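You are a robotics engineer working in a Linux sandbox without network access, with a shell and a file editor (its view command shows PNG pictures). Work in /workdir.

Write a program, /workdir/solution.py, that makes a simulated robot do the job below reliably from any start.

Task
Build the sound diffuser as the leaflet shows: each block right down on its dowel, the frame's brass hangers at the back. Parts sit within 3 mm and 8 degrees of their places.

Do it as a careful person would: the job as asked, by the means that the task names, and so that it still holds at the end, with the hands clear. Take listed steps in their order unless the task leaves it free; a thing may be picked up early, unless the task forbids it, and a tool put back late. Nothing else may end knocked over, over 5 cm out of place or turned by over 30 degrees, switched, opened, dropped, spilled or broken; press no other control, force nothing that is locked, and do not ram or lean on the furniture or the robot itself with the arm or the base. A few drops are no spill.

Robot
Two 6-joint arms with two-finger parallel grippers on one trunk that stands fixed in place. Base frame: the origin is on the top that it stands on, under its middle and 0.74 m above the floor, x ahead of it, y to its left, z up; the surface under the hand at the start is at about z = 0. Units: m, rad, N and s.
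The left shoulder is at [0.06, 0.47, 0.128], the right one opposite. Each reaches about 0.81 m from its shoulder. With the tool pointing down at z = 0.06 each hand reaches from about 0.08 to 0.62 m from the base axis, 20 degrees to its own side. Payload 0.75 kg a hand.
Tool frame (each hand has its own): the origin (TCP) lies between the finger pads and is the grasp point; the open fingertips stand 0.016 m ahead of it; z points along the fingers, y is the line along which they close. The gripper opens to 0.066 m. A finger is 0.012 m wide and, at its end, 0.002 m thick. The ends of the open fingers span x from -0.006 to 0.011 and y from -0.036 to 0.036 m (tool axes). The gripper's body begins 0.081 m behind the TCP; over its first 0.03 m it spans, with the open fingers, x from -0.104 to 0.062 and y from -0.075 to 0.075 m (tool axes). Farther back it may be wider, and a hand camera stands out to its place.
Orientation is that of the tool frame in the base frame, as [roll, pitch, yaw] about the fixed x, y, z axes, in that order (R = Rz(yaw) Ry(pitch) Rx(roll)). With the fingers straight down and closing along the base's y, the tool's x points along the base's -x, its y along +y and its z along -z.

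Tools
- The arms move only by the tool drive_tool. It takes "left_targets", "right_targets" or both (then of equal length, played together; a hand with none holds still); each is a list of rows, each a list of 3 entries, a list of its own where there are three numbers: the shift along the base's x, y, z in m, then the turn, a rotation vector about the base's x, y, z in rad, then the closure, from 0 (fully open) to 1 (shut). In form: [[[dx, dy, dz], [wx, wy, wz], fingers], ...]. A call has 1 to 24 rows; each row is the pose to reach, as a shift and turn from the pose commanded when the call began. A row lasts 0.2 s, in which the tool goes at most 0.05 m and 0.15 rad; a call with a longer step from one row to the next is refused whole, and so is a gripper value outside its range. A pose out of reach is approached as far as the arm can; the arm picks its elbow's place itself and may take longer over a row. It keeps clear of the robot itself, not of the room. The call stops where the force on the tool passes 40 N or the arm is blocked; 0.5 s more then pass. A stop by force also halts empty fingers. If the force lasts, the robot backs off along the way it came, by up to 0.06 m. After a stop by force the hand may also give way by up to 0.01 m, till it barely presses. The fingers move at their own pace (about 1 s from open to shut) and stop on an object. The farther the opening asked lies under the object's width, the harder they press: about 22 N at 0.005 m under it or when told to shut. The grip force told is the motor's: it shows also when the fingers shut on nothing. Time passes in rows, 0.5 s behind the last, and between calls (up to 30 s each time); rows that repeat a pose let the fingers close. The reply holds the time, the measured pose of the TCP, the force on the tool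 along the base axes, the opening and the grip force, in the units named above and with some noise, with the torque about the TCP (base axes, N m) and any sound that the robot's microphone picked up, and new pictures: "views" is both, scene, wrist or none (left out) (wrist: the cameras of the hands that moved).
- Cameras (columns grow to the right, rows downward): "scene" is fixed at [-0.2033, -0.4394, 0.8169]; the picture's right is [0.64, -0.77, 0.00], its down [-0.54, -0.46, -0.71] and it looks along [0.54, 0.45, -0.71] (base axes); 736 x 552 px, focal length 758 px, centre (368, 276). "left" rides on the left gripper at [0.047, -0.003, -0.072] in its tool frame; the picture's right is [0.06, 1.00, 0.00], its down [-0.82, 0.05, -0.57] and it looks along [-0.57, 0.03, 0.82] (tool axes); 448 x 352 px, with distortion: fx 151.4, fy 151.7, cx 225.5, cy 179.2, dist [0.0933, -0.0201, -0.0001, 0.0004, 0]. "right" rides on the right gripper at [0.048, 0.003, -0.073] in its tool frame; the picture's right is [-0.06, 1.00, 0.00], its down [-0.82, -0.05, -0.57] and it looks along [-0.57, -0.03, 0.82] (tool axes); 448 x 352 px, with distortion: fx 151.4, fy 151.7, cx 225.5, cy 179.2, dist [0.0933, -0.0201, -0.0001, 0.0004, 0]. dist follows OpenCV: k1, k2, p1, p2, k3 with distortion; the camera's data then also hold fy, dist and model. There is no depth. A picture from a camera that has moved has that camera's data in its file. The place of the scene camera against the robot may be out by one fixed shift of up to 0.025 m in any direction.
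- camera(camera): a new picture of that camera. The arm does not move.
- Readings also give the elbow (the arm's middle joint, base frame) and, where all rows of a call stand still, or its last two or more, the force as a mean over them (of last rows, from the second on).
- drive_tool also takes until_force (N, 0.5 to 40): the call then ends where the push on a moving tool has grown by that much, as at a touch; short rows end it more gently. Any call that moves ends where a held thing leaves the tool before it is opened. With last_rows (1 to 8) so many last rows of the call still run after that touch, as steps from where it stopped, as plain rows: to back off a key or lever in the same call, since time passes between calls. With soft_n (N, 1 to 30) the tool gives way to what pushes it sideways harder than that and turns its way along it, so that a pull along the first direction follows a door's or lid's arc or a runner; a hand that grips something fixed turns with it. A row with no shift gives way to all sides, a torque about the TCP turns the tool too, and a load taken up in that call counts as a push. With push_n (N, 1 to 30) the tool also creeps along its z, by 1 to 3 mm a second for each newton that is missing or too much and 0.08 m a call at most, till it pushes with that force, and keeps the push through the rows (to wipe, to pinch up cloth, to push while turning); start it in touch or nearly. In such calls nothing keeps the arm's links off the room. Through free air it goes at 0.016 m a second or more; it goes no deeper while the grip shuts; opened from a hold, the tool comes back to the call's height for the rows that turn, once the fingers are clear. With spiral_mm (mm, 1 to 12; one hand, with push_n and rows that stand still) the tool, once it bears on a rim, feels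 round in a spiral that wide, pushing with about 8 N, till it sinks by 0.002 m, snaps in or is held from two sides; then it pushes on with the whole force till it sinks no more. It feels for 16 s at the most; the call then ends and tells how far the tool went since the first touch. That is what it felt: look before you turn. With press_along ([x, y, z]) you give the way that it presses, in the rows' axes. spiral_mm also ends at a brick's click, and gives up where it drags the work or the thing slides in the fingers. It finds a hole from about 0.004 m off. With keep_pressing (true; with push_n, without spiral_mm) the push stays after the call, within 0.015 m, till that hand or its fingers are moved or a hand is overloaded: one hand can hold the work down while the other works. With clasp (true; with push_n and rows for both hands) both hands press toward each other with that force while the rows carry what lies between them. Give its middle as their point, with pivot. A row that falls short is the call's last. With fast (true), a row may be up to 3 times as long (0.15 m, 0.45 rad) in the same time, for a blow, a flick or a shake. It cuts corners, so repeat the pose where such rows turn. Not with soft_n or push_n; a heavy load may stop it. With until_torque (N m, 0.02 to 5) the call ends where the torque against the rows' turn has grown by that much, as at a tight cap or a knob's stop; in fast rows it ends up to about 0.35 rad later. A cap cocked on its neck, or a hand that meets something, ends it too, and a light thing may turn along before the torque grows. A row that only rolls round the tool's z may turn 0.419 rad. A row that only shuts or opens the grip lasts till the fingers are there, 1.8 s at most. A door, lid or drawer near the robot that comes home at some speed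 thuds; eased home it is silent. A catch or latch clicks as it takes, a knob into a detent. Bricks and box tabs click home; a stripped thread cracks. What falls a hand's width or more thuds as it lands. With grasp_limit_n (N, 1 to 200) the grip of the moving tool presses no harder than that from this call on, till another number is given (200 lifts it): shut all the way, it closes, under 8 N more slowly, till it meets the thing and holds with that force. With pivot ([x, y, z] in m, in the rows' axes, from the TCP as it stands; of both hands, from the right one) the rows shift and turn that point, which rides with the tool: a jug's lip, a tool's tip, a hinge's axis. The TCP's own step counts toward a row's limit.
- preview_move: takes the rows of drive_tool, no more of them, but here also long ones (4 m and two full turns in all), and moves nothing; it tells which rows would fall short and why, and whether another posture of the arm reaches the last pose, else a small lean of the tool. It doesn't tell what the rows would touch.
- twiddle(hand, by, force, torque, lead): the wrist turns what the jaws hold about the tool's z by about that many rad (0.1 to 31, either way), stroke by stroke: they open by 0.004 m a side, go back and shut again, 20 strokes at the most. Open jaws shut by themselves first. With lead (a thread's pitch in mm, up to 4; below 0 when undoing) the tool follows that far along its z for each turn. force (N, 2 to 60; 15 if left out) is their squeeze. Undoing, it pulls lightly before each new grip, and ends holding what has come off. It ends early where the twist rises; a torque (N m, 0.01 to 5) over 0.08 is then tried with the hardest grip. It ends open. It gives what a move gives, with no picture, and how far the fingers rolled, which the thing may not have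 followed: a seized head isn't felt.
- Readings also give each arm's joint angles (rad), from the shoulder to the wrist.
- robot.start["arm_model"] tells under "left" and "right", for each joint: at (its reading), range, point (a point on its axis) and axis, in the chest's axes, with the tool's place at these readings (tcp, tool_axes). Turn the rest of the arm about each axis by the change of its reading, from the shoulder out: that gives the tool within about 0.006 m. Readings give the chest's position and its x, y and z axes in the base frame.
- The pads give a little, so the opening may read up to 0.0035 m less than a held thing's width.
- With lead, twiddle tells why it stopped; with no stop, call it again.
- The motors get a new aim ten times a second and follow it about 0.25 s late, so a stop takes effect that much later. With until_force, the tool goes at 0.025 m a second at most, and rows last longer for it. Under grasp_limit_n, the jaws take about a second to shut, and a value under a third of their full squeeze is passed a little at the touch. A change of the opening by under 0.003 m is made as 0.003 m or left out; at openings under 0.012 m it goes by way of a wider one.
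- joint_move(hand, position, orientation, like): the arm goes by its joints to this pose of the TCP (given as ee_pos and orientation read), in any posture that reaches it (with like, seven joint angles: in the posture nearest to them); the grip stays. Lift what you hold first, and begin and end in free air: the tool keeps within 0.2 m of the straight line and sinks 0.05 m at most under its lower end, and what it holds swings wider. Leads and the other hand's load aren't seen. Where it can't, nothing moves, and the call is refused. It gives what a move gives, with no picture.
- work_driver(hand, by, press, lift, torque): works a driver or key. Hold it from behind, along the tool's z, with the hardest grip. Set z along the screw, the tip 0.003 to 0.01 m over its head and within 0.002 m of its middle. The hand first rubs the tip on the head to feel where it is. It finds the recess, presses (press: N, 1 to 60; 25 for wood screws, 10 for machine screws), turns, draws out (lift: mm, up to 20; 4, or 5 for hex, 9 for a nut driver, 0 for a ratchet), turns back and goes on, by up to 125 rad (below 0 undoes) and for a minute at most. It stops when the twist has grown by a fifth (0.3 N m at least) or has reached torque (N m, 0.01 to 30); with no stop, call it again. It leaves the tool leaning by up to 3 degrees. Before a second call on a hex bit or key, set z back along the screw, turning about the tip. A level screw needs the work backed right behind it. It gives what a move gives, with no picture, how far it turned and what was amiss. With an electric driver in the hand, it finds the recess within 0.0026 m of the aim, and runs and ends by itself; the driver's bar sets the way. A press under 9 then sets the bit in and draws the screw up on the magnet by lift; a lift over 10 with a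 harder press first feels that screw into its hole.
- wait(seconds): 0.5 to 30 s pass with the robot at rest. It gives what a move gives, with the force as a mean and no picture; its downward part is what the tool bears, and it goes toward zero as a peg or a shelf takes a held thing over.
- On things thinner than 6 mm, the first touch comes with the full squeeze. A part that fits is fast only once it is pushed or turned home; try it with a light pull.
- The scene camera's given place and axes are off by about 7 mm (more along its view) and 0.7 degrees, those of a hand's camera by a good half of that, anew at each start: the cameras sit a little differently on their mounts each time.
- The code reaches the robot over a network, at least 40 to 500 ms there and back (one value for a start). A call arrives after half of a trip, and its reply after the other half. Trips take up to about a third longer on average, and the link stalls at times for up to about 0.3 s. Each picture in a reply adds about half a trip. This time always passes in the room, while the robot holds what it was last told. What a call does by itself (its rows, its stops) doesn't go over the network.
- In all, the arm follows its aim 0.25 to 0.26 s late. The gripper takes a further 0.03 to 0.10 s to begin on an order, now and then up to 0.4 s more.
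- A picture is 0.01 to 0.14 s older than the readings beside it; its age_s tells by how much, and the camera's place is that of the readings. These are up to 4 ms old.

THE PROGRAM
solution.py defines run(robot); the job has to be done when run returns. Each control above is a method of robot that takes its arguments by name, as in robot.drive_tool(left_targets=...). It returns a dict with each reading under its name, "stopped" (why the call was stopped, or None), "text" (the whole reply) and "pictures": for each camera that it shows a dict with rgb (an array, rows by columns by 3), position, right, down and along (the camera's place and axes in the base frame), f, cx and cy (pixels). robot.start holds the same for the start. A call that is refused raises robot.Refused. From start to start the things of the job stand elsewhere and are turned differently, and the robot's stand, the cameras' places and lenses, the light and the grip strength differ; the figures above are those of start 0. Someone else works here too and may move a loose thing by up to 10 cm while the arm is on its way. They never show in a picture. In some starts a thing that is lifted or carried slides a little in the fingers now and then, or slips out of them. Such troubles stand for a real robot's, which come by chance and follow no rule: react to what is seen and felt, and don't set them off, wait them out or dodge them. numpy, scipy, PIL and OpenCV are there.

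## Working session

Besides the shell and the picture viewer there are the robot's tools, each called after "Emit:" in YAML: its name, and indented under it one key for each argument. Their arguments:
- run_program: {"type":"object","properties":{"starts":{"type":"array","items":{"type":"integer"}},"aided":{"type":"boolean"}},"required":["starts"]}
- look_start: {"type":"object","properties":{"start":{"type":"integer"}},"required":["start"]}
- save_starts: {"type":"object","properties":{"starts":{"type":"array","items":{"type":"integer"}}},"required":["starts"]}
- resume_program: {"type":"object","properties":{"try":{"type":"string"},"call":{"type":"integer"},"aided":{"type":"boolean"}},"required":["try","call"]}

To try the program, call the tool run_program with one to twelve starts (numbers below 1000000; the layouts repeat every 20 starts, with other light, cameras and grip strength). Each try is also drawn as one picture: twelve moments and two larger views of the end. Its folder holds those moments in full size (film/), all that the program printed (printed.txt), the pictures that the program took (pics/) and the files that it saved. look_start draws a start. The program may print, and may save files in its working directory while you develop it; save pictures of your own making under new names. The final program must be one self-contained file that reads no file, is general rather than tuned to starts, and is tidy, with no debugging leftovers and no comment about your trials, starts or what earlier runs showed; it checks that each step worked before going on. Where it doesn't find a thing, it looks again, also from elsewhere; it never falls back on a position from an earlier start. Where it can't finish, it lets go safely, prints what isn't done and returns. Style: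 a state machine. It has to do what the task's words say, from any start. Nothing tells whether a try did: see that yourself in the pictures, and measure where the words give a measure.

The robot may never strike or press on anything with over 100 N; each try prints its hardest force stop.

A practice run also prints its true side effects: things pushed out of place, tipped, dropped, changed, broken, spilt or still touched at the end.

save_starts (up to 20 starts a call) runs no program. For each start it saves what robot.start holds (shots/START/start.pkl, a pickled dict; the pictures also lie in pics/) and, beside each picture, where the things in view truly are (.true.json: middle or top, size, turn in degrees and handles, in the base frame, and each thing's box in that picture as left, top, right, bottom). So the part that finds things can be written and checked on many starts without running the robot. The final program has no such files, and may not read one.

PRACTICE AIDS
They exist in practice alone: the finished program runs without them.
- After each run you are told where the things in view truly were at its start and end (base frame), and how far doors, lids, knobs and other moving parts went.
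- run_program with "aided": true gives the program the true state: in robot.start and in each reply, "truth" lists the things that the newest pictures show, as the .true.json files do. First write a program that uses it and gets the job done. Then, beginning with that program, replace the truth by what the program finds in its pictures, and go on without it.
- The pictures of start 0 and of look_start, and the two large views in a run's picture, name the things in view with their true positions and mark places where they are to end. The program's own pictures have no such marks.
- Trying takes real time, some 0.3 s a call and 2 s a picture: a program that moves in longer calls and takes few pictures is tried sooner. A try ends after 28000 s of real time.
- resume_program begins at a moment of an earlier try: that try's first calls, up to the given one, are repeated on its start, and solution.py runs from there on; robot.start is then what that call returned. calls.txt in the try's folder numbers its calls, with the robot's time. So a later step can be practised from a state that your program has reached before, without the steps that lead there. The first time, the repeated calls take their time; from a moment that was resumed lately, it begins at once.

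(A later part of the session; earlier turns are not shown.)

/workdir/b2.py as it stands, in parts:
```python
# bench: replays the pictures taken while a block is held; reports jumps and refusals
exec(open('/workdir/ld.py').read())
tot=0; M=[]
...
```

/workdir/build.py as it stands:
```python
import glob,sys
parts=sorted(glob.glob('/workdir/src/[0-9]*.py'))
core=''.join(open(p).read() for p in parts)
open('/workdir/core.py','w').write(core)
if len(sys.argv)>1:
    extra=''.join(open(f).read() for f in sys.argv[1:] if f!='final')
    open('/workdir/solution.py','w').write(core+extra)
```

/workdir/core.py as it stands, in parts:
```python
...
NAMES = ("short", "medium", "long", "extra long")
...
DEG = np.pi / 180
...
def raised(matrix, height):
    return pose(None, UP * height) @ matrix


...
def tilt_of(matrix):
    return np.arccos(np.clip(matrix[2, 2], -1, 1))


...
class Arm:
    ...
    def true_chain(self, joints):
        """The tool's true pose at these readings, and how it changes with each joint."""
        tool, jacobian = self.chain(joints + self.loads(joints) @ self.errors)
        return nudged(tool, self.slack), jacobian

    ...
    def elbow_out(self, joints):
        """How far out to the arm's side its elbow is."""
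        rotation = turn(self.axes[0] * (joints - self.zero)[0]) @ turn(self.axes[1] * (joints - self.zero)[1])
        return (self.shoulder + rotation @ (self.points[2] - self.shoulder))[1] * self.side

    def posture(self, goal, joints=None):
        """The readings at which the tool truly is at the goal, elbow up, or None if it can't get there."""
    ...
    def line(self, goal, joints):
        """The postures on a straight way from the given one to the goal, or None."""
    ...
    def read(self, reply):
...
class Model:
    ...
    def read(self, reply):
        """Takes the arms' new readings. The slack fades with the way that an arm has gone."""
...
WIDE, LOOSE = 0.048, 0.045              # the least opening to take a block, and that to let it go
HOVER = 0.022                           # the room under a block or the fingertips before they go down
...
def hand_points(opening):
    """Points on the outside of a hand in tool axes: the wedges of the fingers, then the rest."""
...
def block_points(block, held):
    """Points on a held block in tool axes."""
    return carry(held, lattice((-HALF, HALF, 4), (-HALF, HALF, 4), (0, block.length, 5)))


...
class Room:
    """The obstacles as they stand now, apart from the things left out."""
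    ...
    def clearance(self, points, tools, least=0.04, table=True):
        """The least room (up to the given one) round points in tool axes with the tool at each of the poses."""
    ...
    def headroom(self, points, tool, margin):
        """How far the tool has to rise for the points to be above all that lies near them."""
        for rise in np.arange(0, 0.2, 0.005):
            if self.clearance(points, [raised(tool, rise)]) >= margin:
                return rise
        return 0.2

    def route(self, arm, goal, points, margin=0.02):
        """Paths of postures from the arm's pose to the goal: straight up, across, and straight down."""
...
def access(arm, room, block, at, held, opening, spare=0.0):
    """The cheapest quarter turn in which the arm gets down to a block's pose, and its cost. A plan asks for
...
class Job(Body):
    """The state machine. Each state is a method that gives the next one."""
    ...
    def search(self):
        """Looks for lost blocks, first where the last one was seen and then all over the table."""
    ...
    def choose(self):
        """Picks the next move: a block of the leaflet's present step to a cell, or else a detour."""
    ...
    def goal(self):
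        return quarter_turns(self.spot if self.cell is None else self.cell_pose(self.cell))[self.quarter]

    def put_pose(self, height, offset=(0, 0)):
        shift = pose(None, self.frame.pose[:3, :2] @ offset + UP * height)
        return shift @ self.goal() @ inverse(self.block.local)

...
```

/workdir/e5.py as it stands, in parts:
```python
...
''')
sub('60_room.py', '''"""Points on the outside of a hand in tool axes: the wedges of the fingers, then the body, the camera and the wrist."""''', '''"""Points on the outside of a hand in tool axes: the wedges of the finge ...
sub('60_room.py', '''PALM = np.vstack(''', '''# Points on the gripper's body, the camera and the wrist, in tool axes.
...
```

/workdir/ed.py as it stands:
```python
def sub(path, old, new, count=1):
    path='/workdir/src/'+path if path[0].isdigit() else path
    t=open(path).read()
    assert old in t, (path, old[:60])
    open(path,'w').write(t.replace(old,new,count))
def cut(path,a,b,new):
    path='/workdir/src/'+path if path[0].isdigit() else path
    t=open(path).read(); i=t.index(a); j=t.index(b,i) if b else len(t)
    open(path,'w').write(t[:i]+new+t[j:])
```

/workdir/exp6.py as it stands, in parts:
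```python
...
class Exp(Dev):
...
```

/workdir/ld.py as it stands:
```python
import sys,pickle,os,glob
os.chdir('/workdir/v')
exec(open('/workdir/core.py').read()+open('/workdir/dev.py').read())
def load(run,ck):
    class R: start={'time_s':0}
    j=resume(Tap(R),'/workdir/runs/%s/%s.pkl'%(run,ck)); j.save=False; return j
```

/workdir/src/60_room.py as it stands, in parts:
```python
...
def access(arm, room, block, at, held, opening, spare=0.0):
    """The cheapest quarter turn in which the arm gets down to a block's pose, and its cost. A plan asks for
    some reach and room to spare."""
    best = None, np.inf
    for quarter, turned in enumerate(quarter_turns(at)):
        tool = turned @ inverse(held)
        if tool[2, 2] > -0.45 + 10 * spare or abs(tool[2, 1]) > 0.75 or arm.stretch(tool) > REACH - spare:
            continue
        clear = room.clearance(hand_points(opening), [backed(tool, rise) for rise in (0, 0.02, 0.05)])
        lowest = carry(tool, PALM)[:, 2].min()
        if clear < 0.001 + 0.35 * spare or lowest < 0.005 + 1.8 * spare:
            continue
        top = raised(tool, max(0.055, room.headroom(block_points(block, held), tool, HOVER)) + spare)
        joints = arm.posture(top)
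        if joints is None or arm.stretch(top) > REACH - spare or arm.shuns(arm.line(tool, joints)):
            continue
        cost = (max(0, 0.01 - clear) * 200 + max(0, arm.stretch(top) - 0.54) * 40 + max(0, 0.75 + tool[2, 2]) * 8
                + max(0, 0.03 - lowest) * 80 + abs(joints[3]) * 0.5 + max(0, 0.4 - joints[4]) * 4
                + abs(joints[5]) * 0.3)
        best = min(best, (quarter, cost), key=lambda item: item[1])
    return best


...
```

```bash
cd /workdir; python3 brief.py 025_start28; grep -v WATCH runs/025_start28/log.txt | cut -c1-170 | sed -n 1,110p
```

```text
runs/025_start28
  c96 t241 R S [265 -54 30] -> [130 60 30] l170 d84 n 9 F 8.2 m 69
  c107 t276 L S [130 61 30] -> [121 109 19] l140 d153 stow n 9 F 7.5 m 86
  c119 t312 L S [119 131 19] -> [150 -15 19] l90 d80 n 9 F 11.1 m 92
  c132 t352 L S [150 -15 19] -> [130 60 0] l40 d147 !!bring left arm finds no way !!bring left arm finds no way !!bring left arm finds no way stow n 11 F 9.2 m 82
  seats 1 worst [0.6, 0.1, 0.4, 0.3, 0.4, 0.2] Fmax 11.1 min* [69, 81, 82] == finish call 159 t 419 real 503 cpu 42
== choose call 96 t 241 real 241 cpu 0
   97 t255 l at [268 418 250] err [-1.0 -2.1 -0.0|-0.0 0.0 0.0] F [ 3.  -0.5  1.1] op 45.2
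   plan right short [265. -54.  30.] -> [130.  60.  30.] lean 170 tip 8.4
== approach call 97 t 255 real 262 cpu 11
   98 t259 r at [264 -54  83] err [-1.0 -1.0 0.2|-0.2 0.2 0.2] F [-0.4  0.1  1.2] op 51.2
      hole short [np.True_, None] False
== grasp call 98 t 259 real 268 cpu 11
   99 t261 r at [265 -53  58] err [-0.4 -0.2 0.2|0.1 -0.1 0.2] F [0.8 0.  2.3] op 51.2
   100 t263 r at [265 -52  27] err [-0.8 0.6 -0.5|0.2 0.0 0.1] F [0.6 1.2 1.5] op 51.2
   102 t266 r at [265 -52  87] err [0.7 0.5 0.2|0.0 -0.1 0.0] F [ 0.3  1.  -2.9] op 36.9
   truth [0.301, 0.05, 0.03] yaw 5.0 tilt 0 est-true [-32.2 -98.8  45.6] frame [0.309, 0.11, 0.016] -85.0
== bring call 102 t 266 real 277 cpu 12
   103 t270 r at [133  61  51] err [2.5 -0.3 -0.0|-0.1 0.0 -0.2] F [-0.4  0.3  1.5] op 36.9
== set_down call 103 t 270 real 282 cpu 12
   104 t272 r at [131  60  36] err [0.8 -0.0 1.0|-0.0 0.0 -0.3] F [0.4 0.4 1.1] op 36.9
      misfit [0.7 0.0 8.8|-0.2 0.1 -0.1] aim [[0. 0.]]
   105 t274 r at [130  61  27] err [0.4 1.1 3.0|-0.1 0.1 -0.2] F [-0.4 -2.9  8.2] op 36.9 C
== release call 105 t 274 real 289 cpu 12
   107 t276 r at [130  64  73] err [-0.3 1.9 0.8|0.1 0.1 0.2] F [ 0.5  2.3 -2.5] op 44.7
      misfit [0.0 0.7 -0.4|1.2 0.5 0.1] aim []
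   truth [0.301, 0.05, 0.03] yaw 5.0 tilt 0 est-true [-167.7   15.5  -15.4] frame [0.309, 0.11, 0.016] -85.0
== choose call 107 t 276 real 293 cpu 13
   108 t286 r at [ 271 -420  248] err [0.4 -0.3 -1.2|-0.2 -0.1 -0.1] F [3.9 0.7 1.6] op 44.7
   plan left short [130.  61.  30.] -> [121. 109.  19.] lean 140 tip 15.3
== approach call 108 t 286 real 306 cpu 17
   109 t291 l at [129  50  76] err [-1.4 -1.1 -0.9|0.3 0.0 -0.2] F [-0.4  7.5  0.1] op 48.4
      hole short [np.True_, None] False
== grasp call 109 t 291 real 312 cpu 18
   110 t293 l at [130  51  51] err [-0.1 -0.4 -0.8|0.3 0.3 -0.2] F [ 0.  -1.5  0.8] op 48.4
   111 t294 l at [131  51  21] err [0.7 -0.5 0.0|0.0 0.2 0.2] F [ 0.7 -2.2  1.2] op 48.4
   113 t297 l at [132  51  49] err [1.3 0.4 -2.9|0.4 -0.1 0.0] F [ 0.5 -0.7 -3.1] op 36.9
   truth [0.301, 0.05, 0.03] yaw 5.0 tilt 0 est-true [-166.4   15.4   14.1] frame [0.309, 0.11, 0.016] -85.0
== bring call 113 t 297 real 321 cpu 18
== stow call 113 t 297 real 321 cpu 18
== bring call 113 t 297 real 321 cpu 18
   115 t305 l at [127 125  55] err [0.1 0.8 1.9|-0.2 0.3 0.2] F [-0.2 -0.9  1.8] op 36.9
== set_down call 115 t 305 real 333 cpu 19
   116 t307 l at [127 122  39] err [-0.4 -0.7 1.7|-0.3 0.1 -0.0] F [-0.3 -0.9  1.6] op 36.9
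      misfit [-0.8 -0.6 9.4|-0.3 -0.5 0.8] aim [[0. 0.]]
   117 t309 l at [127 123  30] err [0.2 -0.3 3.4|-0.4 -0.4 -0.5] F [-0.9 -0.6  5.3] op 36.9 C
== release call 117 t 309 real 340 cpu 20
   119 t312 l at [128 124  77] err [-0.1 0.0 2.5|-0.6 0.1 -0.1] F [ 0.2  0.7 -2.8] op 44.7
      misfit [0.1 -0.1 0.1|0.3 -0.5 -0.1] aim []
   truth [0.288, 0.206, 0.03] yaw -175.0 tilt 0 est-true [-153.8  -81.9  -10.8] frame [0.309, 0.11, 0.016] -85.0
== choose call 119 t 312 real 344 cpu 20
   plan left short [119. 131.  19.] -> [150. -15.  19.] lean 90 tip 8.0
== approach call 119 t 312 real 351 cpu 26
   121 t327 l at [129 122  85] err [1.0 0.5 -0.3|-0.3 -0.1 0.3] F [-0.4  4.  -1.2] op 56.7
      hole short [None, None] None
== grasp call 121 t 327 real 366 cpu 27
   122 t328 l at [127 122  60] err [-0.3 0.5 -0.9|0.1 0.1 -0.1] F [-0.2  0.1  2.2] op 56.7
   123 t330 l at [128 123  30] err [0.1 1.0 -0.9|0.1 -0.1 0.1] F [ 0.2 -0.6  1.5] op 56.7
   125 t333 l at [127 124  60] err [-0.5 1.1 -0.4|0.3 0.1 0.0] F [-0.9 -1.2 -3.2] op 36.9
   truth [0.288, 0.206, 0.03] yaw -175.0 tilt 0 est-true [-154.5  -80.2   19.7] frame [0.309, 0.11, 0.016] -85.0
== bring call 125 t 333 real 375 cpu 27
   127 t344 l at [152  -3  54] err [1.4 0.0 1.0|-0.1 -0.1 -0.0] F [ 0.6 -0.8  1.5] op 36.9
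== set_down call 127 t 344 real 391 cpu 30
   128 t345 l at [151  -2  38] err [0.6 1.2 -0.1|-0.0 -0.2 -0.1] F [0.9 0.1 1. ] op 36.9
      misfit [0.6 1.1 7.8|-0.2 -0.4 -0.3] aim [[0. 0.]]
   129 t347 l at [149  -3  39] err [-0.8 -0.2 0.8|-0.1 0.2 -0.3] F [-1.5  5.7  0.5] op 36.9
      misfit [-0.9 -0.2 8.8|-0.1 0.2 -0.3] aim [[0. 0.]]
   130 t349 l at [150  -3  30] err [-0.6 0.5 2.8|-0.2 0.1 0.1] F [ 0.2  0.  11.1] op 36.9 C
== release call 130 t 349 real 398 cpu 30
   132 t352 l at [149  -3  73] err [-0.4 -0.8 0.1|-0.2 0.1 -0.1] F [ 0.3 -0.9 -2. ] op 44.7
      misfit [-0.4 0.4 -0.1|0.2 -0.7 0.2] aim []
   truth [0.301, 0.05, 0.03] yaw 5.0 tilt 0 est-true [-148.2  -45.1  -11.1] frame [0.309, 0.11, 0.016] -85.0
== choose call 132 t 352 real 402 cpu 30
   plan left short [150. -15.  19.] -> [130.  60.   0.] lean 40 tip 14.7
== approach call 132 t 352 real 403 cpu 32
   133 t358 l at [149   6  86] err [0.5 -1.1 1.5|-0.4 -0.2 -0.2] F [-0.1  0.7  2.1] op 51.7
      hole short [None, np.False_] False
== grasp call 133 t 358 real 410 cpu 32
   134 t360 l at [151   7  61] err [1.3 -0.4 1.0|-0.1 0.1 0.3] F [-0.4 -1.   1.7] op 51.7
   135 t361 l at [151   7  29] err [1.0 0.5 -0.2|-0.1 -0.2 0.2] F [ 0.4 -0.1  1.3] op 51.7
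   137 t364 l at [152   6  62] err [1.2 -1.4 2.5|-0.5 -0.3 0.3] F [ 1.1  0.  -3.7] op 36.9
   truth [0.301, 0.05, 0.03] yaw 5.0 tilt 0 est-true [-146.2  -46.4   22.7] frame [0.309, 0.11, 0.016] -85.0
== bring call 137 t 364 real 420 cpu 33
   SETBACK bring the left arm finds no way
== recover call 137 t 364 real 420 cpu 33
   138 t367 l at [150   6 172] err [-1.5 0.4 2.2|-0.2 0.3 -0.1] F [-0.2 -0.7 -2.8] op 36.9 C
   139 t372 l at [303 123 249] err [-0.4 0.0 -1.0|0.3 0.2 0.1] F [-2.7  5.  -4. ] op 36.9
== bring call 139 t 372 real 432 cpu 35
   SETBACK bring the left arm finds no way
== recover call 139 t 372 real 433 cpu 36
   140 t375 l at [303 124 249] err [0.3 -0.9 -1.3|0.2 0.1 0.1] F [ 3.6 -5.8  2.3] op 36.9
== bring call 140 t 375 real 439 cpu 37
   SETBACK bring the left arm finds no way
== recover call 140 t 375 real 439 cpu 38
== stow call 140 t 375 real 439 cpu 38
== bring call 140 t 375 real 439 cpu 38
   141 t383 l at [129 112  47] err [0.2 1.2 -1.1|0.1 -0.1 0.1] F [ 1.  -0.8  1.8] op 36.9
== set_down call 141 t 383 real 451 cpu 39
   142 t385 l at [129 111  31] err [-0.5 0.2 -0.3|0.1 -0.1 -0.0] F [-0.2 -0.8  1. ] op 36.9
      misfit [-0.5 0.1 7.6|-0.6 -0.2 -0.3] aim [[0. 0.]]
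   143 t387 l at [130 111  24] err [-0.4 -0.4 3.6|-0.0 0.3 -0.5] F [-1.4  7.1  9.2] op 36.9 C
== release call 143 t 387 real 457 cpu 39
   145 t390 l at [130 111  65] err [0.1 0.6 -2.4|0.4 0.2 0.0] F [-0.7 -0.7 -2.9] op 44.7
      misfit [-0.6 0.2 -0.8|0.2 0.0 -0.8] aim []
   truth [0.288, 0.206, 0.03] yaw -175.0 tilt 0 est-true [-155.8  -82.2  -15.8] frame [0.309, 0.11, 0.016] -85.0
== choose call 145 t 390 real 461 cpu 39
   plan left short [129. 120.  -1.] -> (0, 3) lean 15 tip 19.5
== approach call 145 t 390 real 461 cpu 40
   146 t395 l at [130 119  86] err [0.4 -0.7 2.7|-0.1 0.0 0.1] F [ 0.6 -4.  -0.2] op 52.8
      hole short [None, np.False_] False
== grasp call 146 t 395 real 466 cpu 40
   147 t397 l at [128 119  62] err [-1.4 -0.1 2.2|-0.1 0.1 0.0] F [1.1 0.7 1.1] op 52.8
   148 t398 l at [130 120  30] err [0.8 0.7 0.5|-0.1 -0.1 -0.1] F [ 0.3 -0.9  1.6] op 52.8
   150 t401 l at [129 119  60] err [-0.1 -0.3 -0.1|-0.2 0.0 -0.3] F [-0.1 -0.7 -2.9] op 36.9
   truth [0.288, 0.206, 0.03] yaw -175.0 tilt 0 est-true [-154.8  -82.7   15.2] frame [0.309, 0.11, 0.016] -85.0
== bring call 150 t 401 real 475 cpu 41
```

```bash
cd /workdir; cat > t10.py <<'E'
exec(open('/workdir/ld.py').read())
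j=load('025_start28','ck_137_bring'); 
arm,block,room=j.arm,j.block,Room(j.model)
j.quarter=0
j.quarter,c=access(arm, room, block, j.goal(), block.local, LOOSE); print(j.quarter,c)
rise=room.headroom(block_points(block, block.local), j.put_pose(0), HOVER); print(rise)
for h in (0,.022,.03,.04,.055,.08):
    g=j.put_pose(h); print(h,arm.posture(g))
top=arm.posture(j.put_pose(.055)); print(arm.line(j.put_pose(0),top)); print(arm.joints, arm.bound, arm.elbow_out(top))
E
python3 t10.py
```

```text
3 3.344095774654658
0.025
0 [ 1.44  0.89  1.02 -0.11  1.95 -0.02]
0.022 [ 1.44  0.86  1.   -0.12  2.   -0.02]
0.03 [ 1.44  0.85  0.99 -0.12  2.01 -0.02]
0.04 [ 1.44  0.84  0.98 -0.12  2.04 -0.03]
0.055 [ 1.44  0.82  0.95 -0.12  2.08 -0.03]
0.08 None
[[ 1.44  0.82  0.95 -0.12  2.08 -0.03]
 [ 1.44  0.84  0.98 -0.12  2.04 -0.03]
 [ 1.44  0.85  0.99 -0.12  2.01 -0.02]
 [ 1.44  0.87  1.01 -0.12  1.98 -0.02]
 [ 1.44  0.89  1.02 -0.11  1.95 -0.02]]
[ 1.29  0.21  2.2   2.14  0.23 -2.23] 0.64 0.2113413367001149
```

```bash
cd /workdir; cat > t10.py <<'E'
exec(open('/workdir/ld.py').read())
j=load('025_start28','ck_139_bring'); 
arm,block,room=j.arm,j.block,Room(j.model)
j.quarter=0
j.quarter,c=access(arm, room, block, j.goal(), block.local, LOOSE); print(j.quarter,c)
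goal=j.put_pose(.025); end=arm.posture(goal)
pts=np.vstack([hand_points(arm.opening), block_points(block, block.local)])
for r in (0,.02,.04,.06):
    d=arm.line(raised(goal,r),end); print(r, None if d is None else d[-1])
d=arm.line(raised(goal,.02),end)
for tuck in (0,.25):
  shares = np.linspace(0, 1, 12)[:, None]
  swing = arm.joints + shares * (d[-1] - arm.joints) + np.sin(shares * np.pi) * tuck * np.array([0, -1, 0.3, 0, 0.7, 0])
  for q in swing:
    T=arm.true_chain(q)[0]; print(q,(T[:3,3]*1e3).round(),round(room.clearance(pts,[T])*1e3,1),round(arm.elbow_out(q),2))
print(room.route(arm,goal,pts))
E
python3 t10.py
```

```text
3 3.49808169586524
0 [ 1.45  0.85  1.   -0.12  1.99 -0.02]
0.02 [ 1.45  0.83  0.98 -0.12  2.04 -0.03]
0.04 [ 1.45  0.81  0.95 -0.12  2.09 -0.04]
0.06 None
[ 0.96  0.24  1.19 -0.02  1.72  1.07] [304. 124. 250.] 40.0 0.36
[ 1.    0.29  1.18 -0.03  1.75  0.97] [292. 111. 233.] 40.0 0.35
[ 1.05  0.35  1.16 -0.04  1.78  0.87] [279. 100. 216.] 40.0 0.33
[ 1.09  0.4   1.14 -0.05  1.81  0.77] [264.  89. 199.] 40.0 0.32
[ 1.14  0.45  1.12 -0.06  1.84  0.67] [249.  80. 182.] 40.0 0.3
[ 1.18  0.51  1.1  -0.06  1.87  0.57] [234.  72. 166.] 40.0 0.29
[ 1.23  0.56  1.08 -0.07  1.89  0.47] [217.  65. 149.] 40.0 0.27
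[ 1.27  0.61  1.06 -0.08  1.92  0.37] [200.  60. 132.] 40.0 0.26
[ 1.32  0.67  1.04 -0.09  1.95  0.27] [183.  56. 116.] 40.0 0.24
[ 1.36  0.72  1.02 -0.1   1.98  0.17] [165.  53. 100.] 40.0 0.23
[ 1.4   0.78  1.   -0.11  2.01  0.07] [148.  51.  84.] 29.2 0.22
[ 1.45  0.83  0.98 -0.12  2.04 -0.03] [130.  51.  68.] 3.6 0.21
[ 0.96  0.24  1.19 -0.02  1.72  1.07] [304. 124. 250.] 40.0 0.36
[ 1.    0.22  1.2  -0.03  1.8   0.97] [281. 129. 257.] 40.0 0.37
[ 1.05  0.21  1.2  -0.04  1.87  0.87] [259. 135. 263.] 40.0 0.37
[ 1.09  0.21  1.19 -0.05  1.94  0.77] [239. 138. 266.] 40.0 0.36
[ 1.14  0.23  1.18 -0.06  2.    0.67] [222. 138. 265.] 40.0 0.36
[ 1.18  0.26  1.17 -0.06  2.04  0.57] [208. 133. 258.] 40.0 0.35
[ 1.23  0.31  1.15 -0.07  2.07  0.47] [195. 124. 245.] 40.0 0.33
[ 1.27  0.39  1.13 -0.08  2.08  0.37] [184. 110. 224.] 40.0 0.31
[ 1.32  0.48  1.09 -0.09  2.09  0.27] [172.  93. 195.] 40.0 0.28
[ 1.36  0.59  1.06 -0.1   2.08  0.17] [160.  76. 159.] 40.0 0.26
[ 1.4   0.71  1.02 -0.11  2.06  0.07] [146.  61. 115.] 34.7 0.23
[ 1.45  0.83  0.98 -0.12  2.04 -0.03] [130.  51.  68.] 3.6 0.21
None
```

```bash
cd /workdir; python3 - <<'E'
from ed import *
sub('60_room.py','''        top = raised(tool, max(0.055, room.headroom(block_points(block, held), tool, HOVER)) + spare)
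''','''        top = raised(tool, 0.055)
        top = raised(top, spare + max(room.headroom(block_points(block, held), top, HOVER),
                                      room.headroom(hand_points(opening), top, 0.007 + spare)))
''')
E
python3 build.py; cat > t10.py <<'E'
exec(open('/workdir/ld.py').read())
for run,ck in (('025_start28','ck_132_choose'),('025_start28','ck_107_choose')):
    j=load(run,ck); j.use=lambda arm: setattr(j,'arm',arm)
    t=time.process_time(); print(Job.choose(j).__name__, j.arm.name, j.block.place, j.spot[:3,3], (np.pi-tilt_of(j.held))/DEG, time.process_time()-t)
# same plans as before in normal runs?
import re
for run in ('020_start12','020_start15','019_start7'):
    log=open('/workdir/runs/%s/log.txt'%run).read()
    for f in sorted(glob.glob('/workdir/runs/%s/ck_*_choose.pkl'%run))[:-1]:
        n=int(f.split('ck_')[1][:3]); j=load(run,os.path.basename(f)[:-4]); j.use=lambda arm: setattr(j,'arm',arm)
        old=re.search(r'== choose call %d .*?   plan ([^\n]*)'%n,log,re.S).group(1)
        Job.choose(j)
        new=' '.join(map(str,(j.arm.name, NAMES[j.block.kind], (j.block.place * 1e3).round(), '->', j.cell or (j.spot[:3, 3] * 1e3).round(), 'lean %.0f' % ((np.pi - tilt_of(j.held)) / DEG))))
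        if not old.startswith(new): print(run,n,old,'|',new)
print(time.process_time())
E
python3 t10.py
```

```text
approach left [ 0.15 -0.01  0.02] [0.13 0.06 0.  ] 40.00000000000001 1.4002198499999998
approach left [0.13 0.06 0.03] [0.12 0.11 0.02] 140.0 4.232880219
019_start7 117 right short [ 259. -241.    4.] -> (1, 4) lean 22 tip 19.5 | right short [ 259. -241.    4.] -> (2, 5) lean 15
019_start7 129 right short [ 261. -101.    4.] -> [150.   0.   0.] lean 15 tip 19.5 | right short [ 261. -101.    4.] -> (2, 5) lean 15
019_start7 139 left short [151.   1.   0.] -> (0, 3) lean 15 tip 19.5 | right short [151.   1.   0.] -> (2, 5) lean 15
019_start7 154 right medium [ 329. -173.    4.] -> [150.   0.   0.] lean 15 tip 27.0 | right short [ 261. -171.    4.] -> (2, 5) lean 15
019_start7 165 right long [ 331. -100.    4.] -> [ 130. -100.    0.] lean 15 tip 27.0 | right short [ 261. -171.    4.] -> (2, 5) lean 15
019_start7 176 right medium [ 325. -253.    4.] -> [110. 120.   0.] lean 30 tip 27.0 | right short [ 261. -171.    4.] -> (2, 5) lean 15
019_start7 186 right long [ 402. -171.    4.] -> [190.  60.   0.] lean 15 tip 27.0 | right short [ 261. -171.    4.] -> (2, 5) lean 15
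019_start7 196 right long [ 130. -100.    0.] -> [ 130. -100.    0.] lean 15 tip 27.0 | right short [ 261. -171.    4.] -> (2, 5) lean 15
019_start7 208 right long [130. -99.   0.] -> [ 130. -100.    0.] lean 15 tip 27.0 | right short [ 261. -171.    4.] -> (2, 5) lean 15
019_start7 220 right long [ 130. -100.    0.] -> [ 130. -100.    0.] lean 15 tip 27.0 | right short [ 261. -171.    4.] -> (2, 5) lean 15
019_start7 230 right long [130. -99.   0.] -> [ 130. -100.    0.] lean 15 tip 27.0 | right short [ 261. -172.    4.] -> (2, 5) lean 15
019_start7 240 right long [ 131. -100.    0.] -> [ 130. -100.    0.] lean 15 tip 27.0 | right short [ 261. -172.    4.] -> (2, 5) lean 15
019_start7 251 right long [131. -99.   0.] -> [ 130. -100.    0.] lean 15 tip 27.0 | right short [ 260. -172.    4.] -> (2, 5) lean 15
019_start7 261 right long [131. -99.   0.] -> [ 130. -100.    0.] lean 15 tip 27.0 | right short [ 260. -172.    4.] -> (2, 5) lean 15
019_start7 271 right long [130. -99.   0.] -> [ 130. -100.    0.] lean 15 tip 27.0 | right short [ 260. -172.    4.] -> (2, 5) lean 15
46.274903788
```

```bash
cd /workdir; cat > cfg.py <<'E'
SEED=5
Exp.share=0.3; Exp.late=0.25
E
python3 build.py dev.py exp6.py cfg.py
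```

```text
(no output)
```

Emit:
run_program:
  starts: [28,29,30,34,32,33]
  aided: true

```text
start 28: the program ran to its end; ended at 986 s after 415 calls; force stops 0; side effects: none; picture: runs/026_start28/film.png
truly, at the start (base frame, m): diffuser frame middle [0.309, 0.109, 0.016], turned -85.0 degrees; extra long block middle [0.391, 0.454, 0.057], turned -87.0 degrees; extra long block middle [0.379, -0.106, 0.057], turned -13.0 degrees; extra long block middle [0.393, 0.385, 0.057], turned -85.0 degrees; long block middle [0.391, -0.185, 0.044], turned -97.0 degrees; long block middle [0.395, 0.314, 0.044], turned -92.0 degrees; extra long block middle [0.389, -0.254, 0.057], turned -93.0 degrees; medium block middle [0.321, 0.45, 0.032], turned -91.0 degrees; long block middle [0.322, -0.113, 0.044], turned -94.0 degrees; long block middle [0.322, 0.379, 0.044], turned -93.0 degrees; medium block middle [0.318, -0.185, 0.032], turned -97.0 degrees; medium block middle [0.326, 0.31, 0.032], turned -84.0 degrees; medium block middle [0.318, -0.254, 0.032], turned -89.0 degrees; medium block middle [0.248, 0.446, 0.032], turned -92.0 degrees; short block middle [0.253, -0.111, 0.019], turned -93.0 degrees; short block middle [0.251, 0.378, 0.019], turned -84.0 degrees
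truly, at the end (base frame, m): diffuser frame middle [0.309, 0.11, 0.016], turned -85.0 degrees; extra long block middle [0.327, 0.209, 0.068], turned -85.0 degrees; extra long block middle [0.34, 0.053, 0.068], turned 5.0 degrees; extra long block middle [0.252, 0.163, 0.068], turned -86.0 degrees; long block middle [0.259, 0.086, 0.055], turned -85.0 degrees; long block middle [0.334, 0.131, 0.055], turned -175.0 degrees; extra long block middle [0.294, 0.128, 0.068], turned 5.0 degrees; medium block middle [0.33, 0.171, 0.043], turned -175.0 degrees; long block middle [0.305, 0.011, 0.055], turned -85.0 degrees; long block middle [0.291, 0.167, 0.055], turned -85.0 degrees; medium block middle [0.262, 0.046, 0.043], turned -85.0 degrees; medium block middle [0.298, 0.089, 0.043], turned 5.0 degrees; medium block middle [0.343, 0.014, 0.043], turned 5.0 degrees; medium block middle [0.249, 0.203, 0.043], turned -85.0 degrees; short block middle [0.337, 0.092, 0.03], turned 5.0 degrees; short block middle [0.288, 0.206, 0.03], turned -175.0 degrees
Setback: dropped
Setback: dropped
Setback: dropped
Setback: dropped
Setback: dropped
Setback: dropped
The diffuser is built.
seated 18 calls 415

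start 29: the program ran to its end; ended at 238 s after 77 calls; force stops 0; side effects: none; picture: runs/026_start29/film.png
truly, at the start (base frame, m): diffuser frame middle [0.322, 0.102, 0.016], turned -92.0 degrees; extra long block middle [0.387, 0.463, 0.057], turned -85.0 degrees; extra long block middle [0.399, -0.101, 0.057], turned -95.0 degrees; extra long block middle [0.392, 0.394, 0.057], turned -83.0 degrees; long block middle [0.402, -0.17, 0.044], turned -95.0 degrees; long block middle [0.396, 0.323, 0.044], turned -90.0 degrees; extra long block middle [0.401, -0.238, 0.057], turned -92.0 degrees; medium block middle [0.317, 0.456, 0.032], turned -89.0 degrees; long block middle [0.317, -0.101, 0.044], turned 7.0 degrees; long block middle [0.321, 0.385, 0.044], turned -91.0 degrees; medium block middle [0.329, -0.172, 0.032], turned -95.0 degrees; medium block middle [0.328, 0.316, 0.032], turned -82.0 degrees; medium block middle [0.336, -0.256, 0.032], turned 73.0 degrees; medium block middle [0.245, 0.449, 0.032], turned -90.0 degrees; short block middle [0.261, -0.1, 0.019], turned -91.0 degrees; short block middle [0.25, 0.381, 0.019], turned -82.0 degrees
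truly, at the end (base frame, m): diffuser frame middle [0.322, 0.102, 0.016], turned -92.0 degrees; extra long block middle [0.387, 0.463, 0.057], turned -85.0 degrees; extra long block middle [0.399, -0.1, 0.057], turned -95.0 degrees; extra long block middle [0.392, 0.394, 0.057], turned -83.0 degrees; long block middle [0.402, -0.17, 0.044], turned -95.0 degrees; long block middle [0.396, 0.323, 0.044], turned -90.0 degrees; extra long block middle [0.401, -0.238, 0.057], turned -92.0 degrees; medium block middle [0.317, 0.456, 0.032], turned -89.0 degrees; long block middle [0.317, -0.101, 0.044], turned 7.0 degrees; long block middle [0.321, 0.385, 0.044], turned -91.0 degrees; medium block middle [0.329, -0.172, 0.032], turned -95.0 degrees; medium block middle [0.328, 0.316, 0.032], turned -82.0 degrees; medium block middle [0.336, -0.256, 0.032], turned 73.0 degrees; medium block middle [0.245, 0.449, 0.032], turned -90.0 degrees; short block middle [0.261, -0.1, 0.019], turned -91.0 degrees; short block middle [0.313, 0.2, 0.03], turned 178.0 degrees
Setback: dropped
Setback: no arm gets at the short block
Setback: no arm gets at the short block
Setback: no arm gets at the short block
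Setback: no arm gets at the short block
Setback: no arm gets at the short block
Setback: no arm gets at the short block
Not done: 2 of the short blocks.
Not done: 5 of the medium blocks.
Not done: 4 of the long blocks.
Not done: 4 of the extra long blocks.
The diffuser has not passed the last look.
seated 3 calls 77

start 30: the program ran to its end; ended at 1109 s after 442 calls; force stops 0; side effects: none; picture: runs/026_start30/film.png
truly, at the start (base frame, m): diffuser frame middle [0.288, 0.112, 0.016], turned 97.0 degrees; extra long block middle [0.391, 0.461, 0.057], turned -86.0 degrees; extra long block middle [0.392, -0.095, 0.057], turned -94.0 degrees; extra long block middle [0.394, 0.392, 0.057], turned -84.0 degrees; long block middle [0.396, -0.165, 0.044], turned -94.0 degrees; long block middle [0.397, 0.321, 0.044], turned -91.0 degrees; extra long block middle [0.397, -0.233, 0.057], turned -90.0 degrees; medium block middle [0.32, 0.456, 0.032], turned -90.0 degrees; long block middle [0.323, -0.096, 0.044], turned -91.0 degrees; long block middle [0.323, 0.385, 0.044], turned -92.0 degrees; medium block middle [0.323, -0.168, 0.032], turned -94.0 degrees; medium block middle [0.329, 0.316, 0.032], turned -83.0 degrees; medium block middle [0.326, -0.237, 0.032], turned -86.0 degrees; short block middle [0.254, -0.098, 0.019], turned -90.0 degrees; short block middle [0.252, 0.382, 0.019], turned -83.0 degrees; short block middle [0.256, -0.168, 0.019], turned -94.0 degrees
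truly, at the end (base frame, m): diffuser frame middle [0.312, 0.117, 0.016], turned -90.0 degrees; extra long block middle [0.339, 0.214, 0.068], turned -90.0 degrees; extra long block middle [0.338, 0.057, 0.068], turned -90.0 degrees; extra long block middle [0.26, 0.175, 0.068], turned -91.0 degrees; long block middle [0.26, 0.097, 0.055], turned 0.0 degrees; long block middle [0.339, 0.136, 0.055], turned -90.0 degrees; extra long block middle [0.3, 0.136, 0.068], turned 0.0 degrees; medium block middle [0.261, 0.215, 0.043], turned -90.0 degrees; long block middle [0.299, 0.019, 0.055], turned -90.0 degrees; long block middle [0.3, 0.176, 0.055], turned -90.0 degrees; medium block middle [0.338, 0.018, 0.043], turned -90.0 degrees; medium block middle [0.339, 0.175, 0.043], turned -90.0 degrees; medium block middle [0.26, 0.058, 0.043], turned 0.0 degrees; medium block middle [0.3, 0.097, 0.043], turned 90.0 degrees; short block middle [0.26, 0.019, 0.03], turned 0.0 degrees; short block middle [0.3, 0.214, 0.03], turned 180.0 degrees
Setback: dropped
Setback: dropped
Setback: dropped
Setback: dropped
Setback: dropped
Setback: dropped
Setback: dropped
The diffuser is built.
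seated 18 calls 442

start 34: the program ran to its end; ended at 1077 s after 424 calls; force stops 0; side effects: none; picture: runs/026_start34/film.png
truly, at the start (base frame, m): diffuser frame middle [0.28, 0.06, 0.016], turned -90.0 degrees; extra long block middle [0.348, 0.405, 0.057], turned -87.0 degrees; extra long block middle [0.352, -0.142, 0.057], turned -99.0 degrees; extra long block middle [0.35, 0.336, 0.057], turned -85.0 degrees; long block middle [0.35, -0.211, 0.044], turned -99.0 degrees; long block middle [0.351, 0.265, 0.044], turned -92.0 degrees; extra long block middle [0.346, -0.28, 0.057], turned -95.0 degrees; medium block middle [0.277, 0.401, 0.032], turned -91.0 degrees; long block middle [0.283, -0.137, 0.044], turned -96.0 degrees; long block middle [0.279, 0.33, 0.044], turned -94.0 degrees; medium block middle [0.277, -0.209, 0.032], turned -99.0 degrees; medium block middle [0.283, 0.261, 0.032], turned -84.0 degrees; medium block middle [0.275, -0.278, 0.032], turned -90.0 degrees; medium block middle [0.205, 0.397, 0.032], turned -92.0 degrees; short block middle [0.214, -0.134, 0.019], turned -95.0 degrees; short block middle [0.208, 0.329, 0.019], turned -84.0 degrees
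truly, at the end (base frame, m): diffuser frame middle [0.28, 0.06, 0.016], turned -90.0 degrees; extra long block middle [0.228, 0.119, 0.068], turned 89.0 degrees; extra long block middle [0.267, 0.08, 0.068], turned -90.0 degrees; extra long block middle [0.307, 0.158, 0.068], turned -180.0 degrees; long block middle [0.228, 0.041, 0.055], turned -90.0 degrees; long block middle [0.307, 0.08, 0.055], turned -90.0 degrees; extra long block middle [0.307, 0.002, 0.068], turned 0.0 degrees; medium block middle [0.306, 0.119, 0.043], turned -180.0 degrees; long block middle [0.267, -0.038, 0.055], turned -90.0 degrees; long block middle [0.267, 0.119, 0.055], turned -90.0 degrees; medium block middle [0.228, 0.001, 0.043], turned -89.0 degrees; medium block middle [0.267, 0.04, 0.043], turned -180.0 degrees; medium block middle [0.307, -0.038, 0.043], turned 0.0 degrees; medium block middle [0.228, 0.158, 0.043], turned -90.0 degrees; short block middle [0.307, 0.041, 0.03], turned 0.0 degrees; short block middle [0.267, 0.158, 0.03], turned 179.0 degrees
Setback: the left arm was stopped: out of reach
Setback: dropped
Setback: dropped
Setback: dropped
Setback: dropped
Setback: dropped
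Setback: the left arm was stopped: stopped in row 4 (left hand): the held thing left the tool; the commanded pose is now the measured one
Setback: dropped
Setback: the block is not in the fingers as it was
Setback: the left arm was stopped: stopped in row 3 (left hand): the held thing left the tool; the commanded pose is now the measured one
The diffuser is built.
seated 18 calls 424

start 32: the program ran to its end; ended at 954 s after 382 calls; force stops 0; side effects: none; picture: runs/026_start32/film.png
truly, at the start (base frame, m): diffuser frame middle [0.33, 0.06, 0.016], turned -90.0 degrees; extra long block middle [0.394, 0.397, 0.057], turned -88.0 degrees; extra long block middle [0.4, -0.144, 0.057], turned -99.0 degrees; extra long block middle [0.394, 0.328, 0.057], turned -87.0 degrees; long block middle [0.398, -0.213, 0.044], turned -99.0 degrees; long block middle [0.393, 0.257, 0.044], turned -94.0 degrees; extra long block middle [0.392, -0.281, 0.057], turned -96.0 degrees; medium block middle [0.324, 0.395, 0.032], turned -92.0 degrees; long block middle [0.332, -0.138, 0.044], turned -96.0 degrees; long block middle [0.323, 0.325, 0.044], turned -95.0 degrees; medium block middle [0.325, -0.21, 0.032], turned -99.0 degrees; medium block middle [0.325, 0.255, 0.032], turned -86.0 degrees; medium block middle [0.321, -0.279, 0.032], turned -91.0 degrees; medium block middle [0.251, 0.393, 0.032], turned -94.0 degrees; short block middle [0.262, -0.134, 0.019], turned -95.0 degrees; short block middle [0.252, 0.325, 0.019], turned -85.0 degrees
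truly, at the end (base frame, m): diffuser frame middle [0.33, 0.06, 0.016], turned -90.0 degrees; extra long block middle [0.278, 0.119, 0.068], turned -91.0 degrees; extra long block middle [0.317, 0.079, 0.068], turned -90.0 degrees; extra long block middle [0.357, 0.158, 0.068], turned -90.0 degrees; long block middle [0.278, 0.041, 0.055], turned -90.0 degrees; long block middle [0.357, 0.079, 0.055], turned -90.0 degrees; extra long block middle [0.356, 0.001, 0.068], turned 0.0 degrees; medium block middle [0.357, 0.119, 0.043], turned -90.0 degrees; long block middle [0.317, -0.038, 0.055], turned -91.0 degrees; long block middle [0.317, 0.119, 0.055], turned -90.0 degrees; medium block middle [0.278, 0.001, 0.043], turned -90.0 degrees; medium block middle [0.317, 0.04, 0.043], turned 180.0 degrees; medium block middle [0.357, -0.038, 0.043], turned -90.0 degrees; medium block middle [0.278, 0.158, 0.043], turned -91.0 degrees; short block middle [0.356, 0.04, 0.03], turned 0.0 degrees; short block middle [0.317, 0.158, 0.03], turned 180.0 degrees
Setback: dropped
Setback: dropped
Setback: the right arm was stopped: stopped in row 8 (right hand): the held thing left the tool; the commanded pose is now the measured one
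Setback: dropped
Setback: dropped
The diffuser is built.
seated 18 calls 382

start 33: the program ran to its end; ended at 983 s after 433 calls; force stops 0; side effects: none; picture: runs/026_start33/film.png
truly, at the start (base frame, m): diffuser frame middle [0.26, 0.127, 0.016], turned -100.0 degrees; extra long block middle [0.348, 0.478, 0.057], turned -89.0 degrees; extra long block middle [0.347, -0.079, 0.057], turned -94.0 degrees; extra long block middle [0.347, 0.409, 0.057], turned -88.0 degrees; long block middle [0.351, -0.148, 0.044], turned -94.0 degrees; long block middle [0.345, 0.337, 0.044], turned -95.0 degrees; extra long block middle [0.352, -0.217, 0.057], turned -90.0 degrees; medium block middle [0.278, 0.477, 0.032], turned -93.0 degrees; long block middle [0.278, -0.08, 0.044], turned -91.0 degrees; long block middle [0.276, 0.406, 0.044], turned -96.0 degrees; medium block middle [0.278, -0.152, 0.032], turned -94.0 degrees; medium block middle [0.277, 0.336, 0.032], turned -86.0 degrees; medium block middle [0.281, -0.221, 0.032], turned -85.0 degrees; medium block middle [0.205, 0.476, 0.032], turned -94.0 degrees; short block middle [0.208, -0.082, 0.019], turned -90.0 degrees; short block middle [0.205, 0.408, 0.019], turned -86.0 degrees
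truly, at the end (base frame, m): diffuser frame middle [0.26, 0.127, 0.016], turned -100.0 degrees; extra long block middle [0.22, 0.194, 0.068], turned 168.0 degrees; extra long block middle [0.275, 0.064, 0.068], turned -101.0 degrees; extra long block middle [0.304, 0.218, 0.068], turned -101.0 degrees; long block middle [0.205, 0.117, 0.055], turned -10.0 degrees; long block middle [0.29, 0.141, 0.055], turned -100.0 degrees; extra long block middle [0.251, 0.148, 0.068], turned -10.0 degrees; medium block middle [0.244, 0.11, 0.043], turned 169.0 degrees; long block middle [0.23, 0.033, 0.055], turned -10.0 degrees; long block middle [0.259, 0.187, 0.055], turned -101.0 degrees; medium block middle [0.269, 0.025, 0.043], turned -11.0 degrees; medium block middle [0.297, 0.18, 0.043], turned -101.0 degrees; medium block middle [0.198, 0.078, 0.043], turned -10.0 degrees; medium block middle [0.227, 0.232, 0.043], turned -101.0 degrees; short block middle [0.191, 0.04, 0.03], turned -10.0 degrees; short block middle [0.265, 0.225, 0.03], turned 170.0 degrees
Setback: dropped
Setback: the block is not between the fingers
Setback: dropped
Setback: dropped
Setback: dropped
Setback: dropped
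Setback: dropped
The diffuser is built.
seated 18 calls 433
```

```bash
cd /workdir; python3 brief.py 026_start29 026_start34 026_start33 | cut -c1-300; python3 - <<'E'
import pickle
c=pickle.load(open('/workdir/runs/026_start34/calls.pkl','rb'))
for i,x in enumerate(c[1:],1):
    if 'out of reach' in x[2]['text']: print(i,x[2]['text'][:900])
E
ls runs/026_start29/o_0[5-7]*
```

```text
runs/026_start29
  c25 t81 R S [ 260 -174 6] -> (1, 4) l15 d195 DROP S 5 16 [271 -95 169] !!bring dropped n 7 F 7.7 m 100
  c58 t164 !!choose no arm gets at short block n 4 F 5.6 m 83
  c63 t182 !!choose no arm gets at short block n 2 F 7.6 m 82
  c66 t194 !!choose no arm gets at short block n 2 F 5.5 m 84
  c69 t205 !!choose no arm gets at short block n 2 F 7.3 m 86
  c72 t217 !!choose no arm gets at short block n 2 F 6.1 m 88
  c75 t229 !!choose no arm gets at short block n 1 F 3.1 m 0
  seats 3 worst [0.3, 0.5, 0.6, 0.7, 0.6, 0.2] Fmax 12.6 min* [82, 82, 83] == finish call 76 t 235 real 343 cpu 61
runs/026_start34
  c79 t205 L M [210 397 3] -> (2, 0) l15 d270 !!grasp left arm was stopped: out of reach n 5 F 5.2 m 91
  c98 t251 L M [283 401 4] -> (0, 1) l15 d270 DROP M 5 20 [273 362 171] !!bring dropped n 7 F 6.4 m 86
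  c133 t337 R M [ 284 -278 4] -> (0, 5) l15 d270 DROP M 3 13 [ 287 -208 189] !!bring dropped n 8 F 7.3 m 90
  c196 t475 R L [ 360 -212 4] -> (2, 3) l15 d160 DROP L 5 16 [ 293 -154 251] !!bring dropped n 7 F 6.8 m 95
  c239 t574 L L [359 265 3] -> (0, 2) l0 d270 DROP L 3 13 [316 234 219] !!bring dropped n 8 F 5.5 m 24
  c266 t642 L X [355 407 3] -> (0, 0) l15 d270 DROP X 11 16 [314 170 221] !!bring dropped ex X [310 152 95] ex X [451 260 91] ex X [225 291 29] FOUND [222 291 27] axis [-1 -0.02 0.09] n 12 F 6.4 m 92
  c335 t813 L X [275 291 22] -> [130 0 0] l40 d522 n 10 F 4.5 m 78
  c348 t848 L X [130 -0 0] -> (2, 1) l15 d270 !!grasp left arm was stopped: stopped in row 4 (left hand):  n 7 F 6.7 m 99
  c358 t878 L X [130 3 -2] -> (2, 1) l15 d270 DROP X 10 15 [231 121 243] !!bring dropped ex X [142 173 51] ex X [281 109 142] ex X [293 127 160] ex X [273 172 125] ex X [452 28 83] ex X [292 44 92] ex X [277 56 155] ex X [109 172 22] FOUND [109 170 20] axis [-0.96 -0.29 0.01] n 19 F 6.1 m 85
  c379 t960 L X [159 185 20] -> [130 0 0] l40 d522 !!grasp block is not in fingers as it was !!recover left arm was stopped: stopped in row 3 (left hand) ex X [ 84 258 28] FOUND [ 84 262 19] axis [-0.82 -0.57 0.01] n 10 F 5.1 m 17
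  c391 t995 L X [127 292 19] -> [130 0 0] l50 d289 n 8 F 4.8 m 98
  seats 18 worst [1.2, 1.3, 0.7, 0.9, 1.1, 1.1] Fmax 16.5 min* [17, 24, 54] == finish call 423 t 1073 real 1712 cpu 179
runs/026_start33
  c17 t58 R S [208 -82 7] -> (2, 5) l15 d160 DROP S 4 14 [188 -65 157] !!bring dropped n 8 F 7.4 m 93
  c52 t124 R S [ 210 -153 6] -> (0, 3) l22 d160 !!grasp block is not between fingers n 6 F 18.5 m 1
  c111 t250 L M [274 338 4] -> (0, 1) l15 d270 DROP M 4 11 [280 245 150] !!bring dropped n 8 F 3.8 m 89
  c182 t390 R L [278 -79 4] -> (1, 5) l15 d160 DROP L 2 14 [242 -86 213] !!bring dropped n 7 F 7.5 m 92
  c222 t469 L L [272 408 3] -> (1, 1) l15 d270 DROP L 2 10 [254 297 180] !!bring dropped n 8 F 3.7 m 91
  c267 t559 L X [344 411 3] -> (0, 0) l15 d270 DROP X 5 9 [301 222 216] !!bring dropped n 8 F 5.1 m 78
  c296 t616 L X [345 481 3] -> (2, 1) l15 d270 DROP X 5 12 [246 267 222] !!bring dropped ex X [194 389 62] ex X [231 404 24] ex X [228 401 42] FOUND [229 406 22] axis [-1 0.03 -0 ] n 16 F 4.6 m 69
  c336 t729 L X [282 404 22] -> [155 -82 26] l110 d440 n 9 F 8.7 m 95
  c348 t782 R X [156 -82 30] -> [110 -20 0] l50 d614 stow n 10 F 7.0 m 95
  c362 t819 R X [ 410 -400 -0] -> [110 -20 0] l15 d270 n 8 F 6.0 m 94
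  c392 t892 R X [ 353 -215 3] -> [110 -20 0] l15 d270 n 9 F 9.3 m 95
  seats 18 worst [1.0, 1.2, 1.3, 1.4, 0.8, 1.1] Fmax 19.4 min* [1, 65, 66] == finish call 432 t 980 real 1626 cpu 178
82 time_s: 213.2
left_ee_pos: [0.2034, 0.3962, 0.0759]
left_orientation: [-3.135, 0.244, 1.484]
left_contact_force: [0.3, 1.6, 2.0]
left_torque: [0.04, 0.13, -0.06]
left_opening: 0.0562
left_grasp_force: 0.1
left_joint angles: [0.171, -0.574, 0.0, 2.641, 0.276, 1.077, -1.62]
left_elbow: [-0.051, 0.4893, 0.412]
left hand out of reach, approached as far as the arm can: row 1 (row 1: the arm would meet the robot's body; short by 0.004 m and 0.0 rad)
right_ee_pos: [0.2574, -0.4229, 0.2489]
right_orientation: [-3.138, -0.064, 3.124]
right_contact_force: [0.2, 0.4, 0.6]
right_torque: [-0.01, 0.01, -0.02]
right_opening: 0.0454
right_grasp_force: 0.0
right_joint angles: [0.222, -0.471, 0.0, 1.955, 0.012, 1.723, 0.241]
right_elbow: [-0.0211, -0.4879, 0.4219]
left joints allow a turn about the tool's z of: [1.396, -4.538]
chest position: [-0.0001, -0.0, 0.128]
chest axes: [[1.0, 0.0, 0.0], [0.0, 1.0,
runs/026_start29/o_050.jpg
runs/026_start29/o_052.jpg
runs/026_start29/o_053.jpg
runs/026_start29/o_054.jpg
runs/026_start29/o_056.jpg
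runs/026_start29/o_058.jpg
runs/026_start29/o_061.jpg
runs/026_start29/o_063.jpg
runs/026_start29/o_065.jpg
runs/026_start29/o_066.jpg
runs/026_start29/o_068.jpg
runs/026_start29/o_069.jpg
runs/026_start29/o_071.jpg
runs/026_start29/o_072.jpg
runs/026_start29/o_074.jpg
runs/026_start29/o_075.jpg
```

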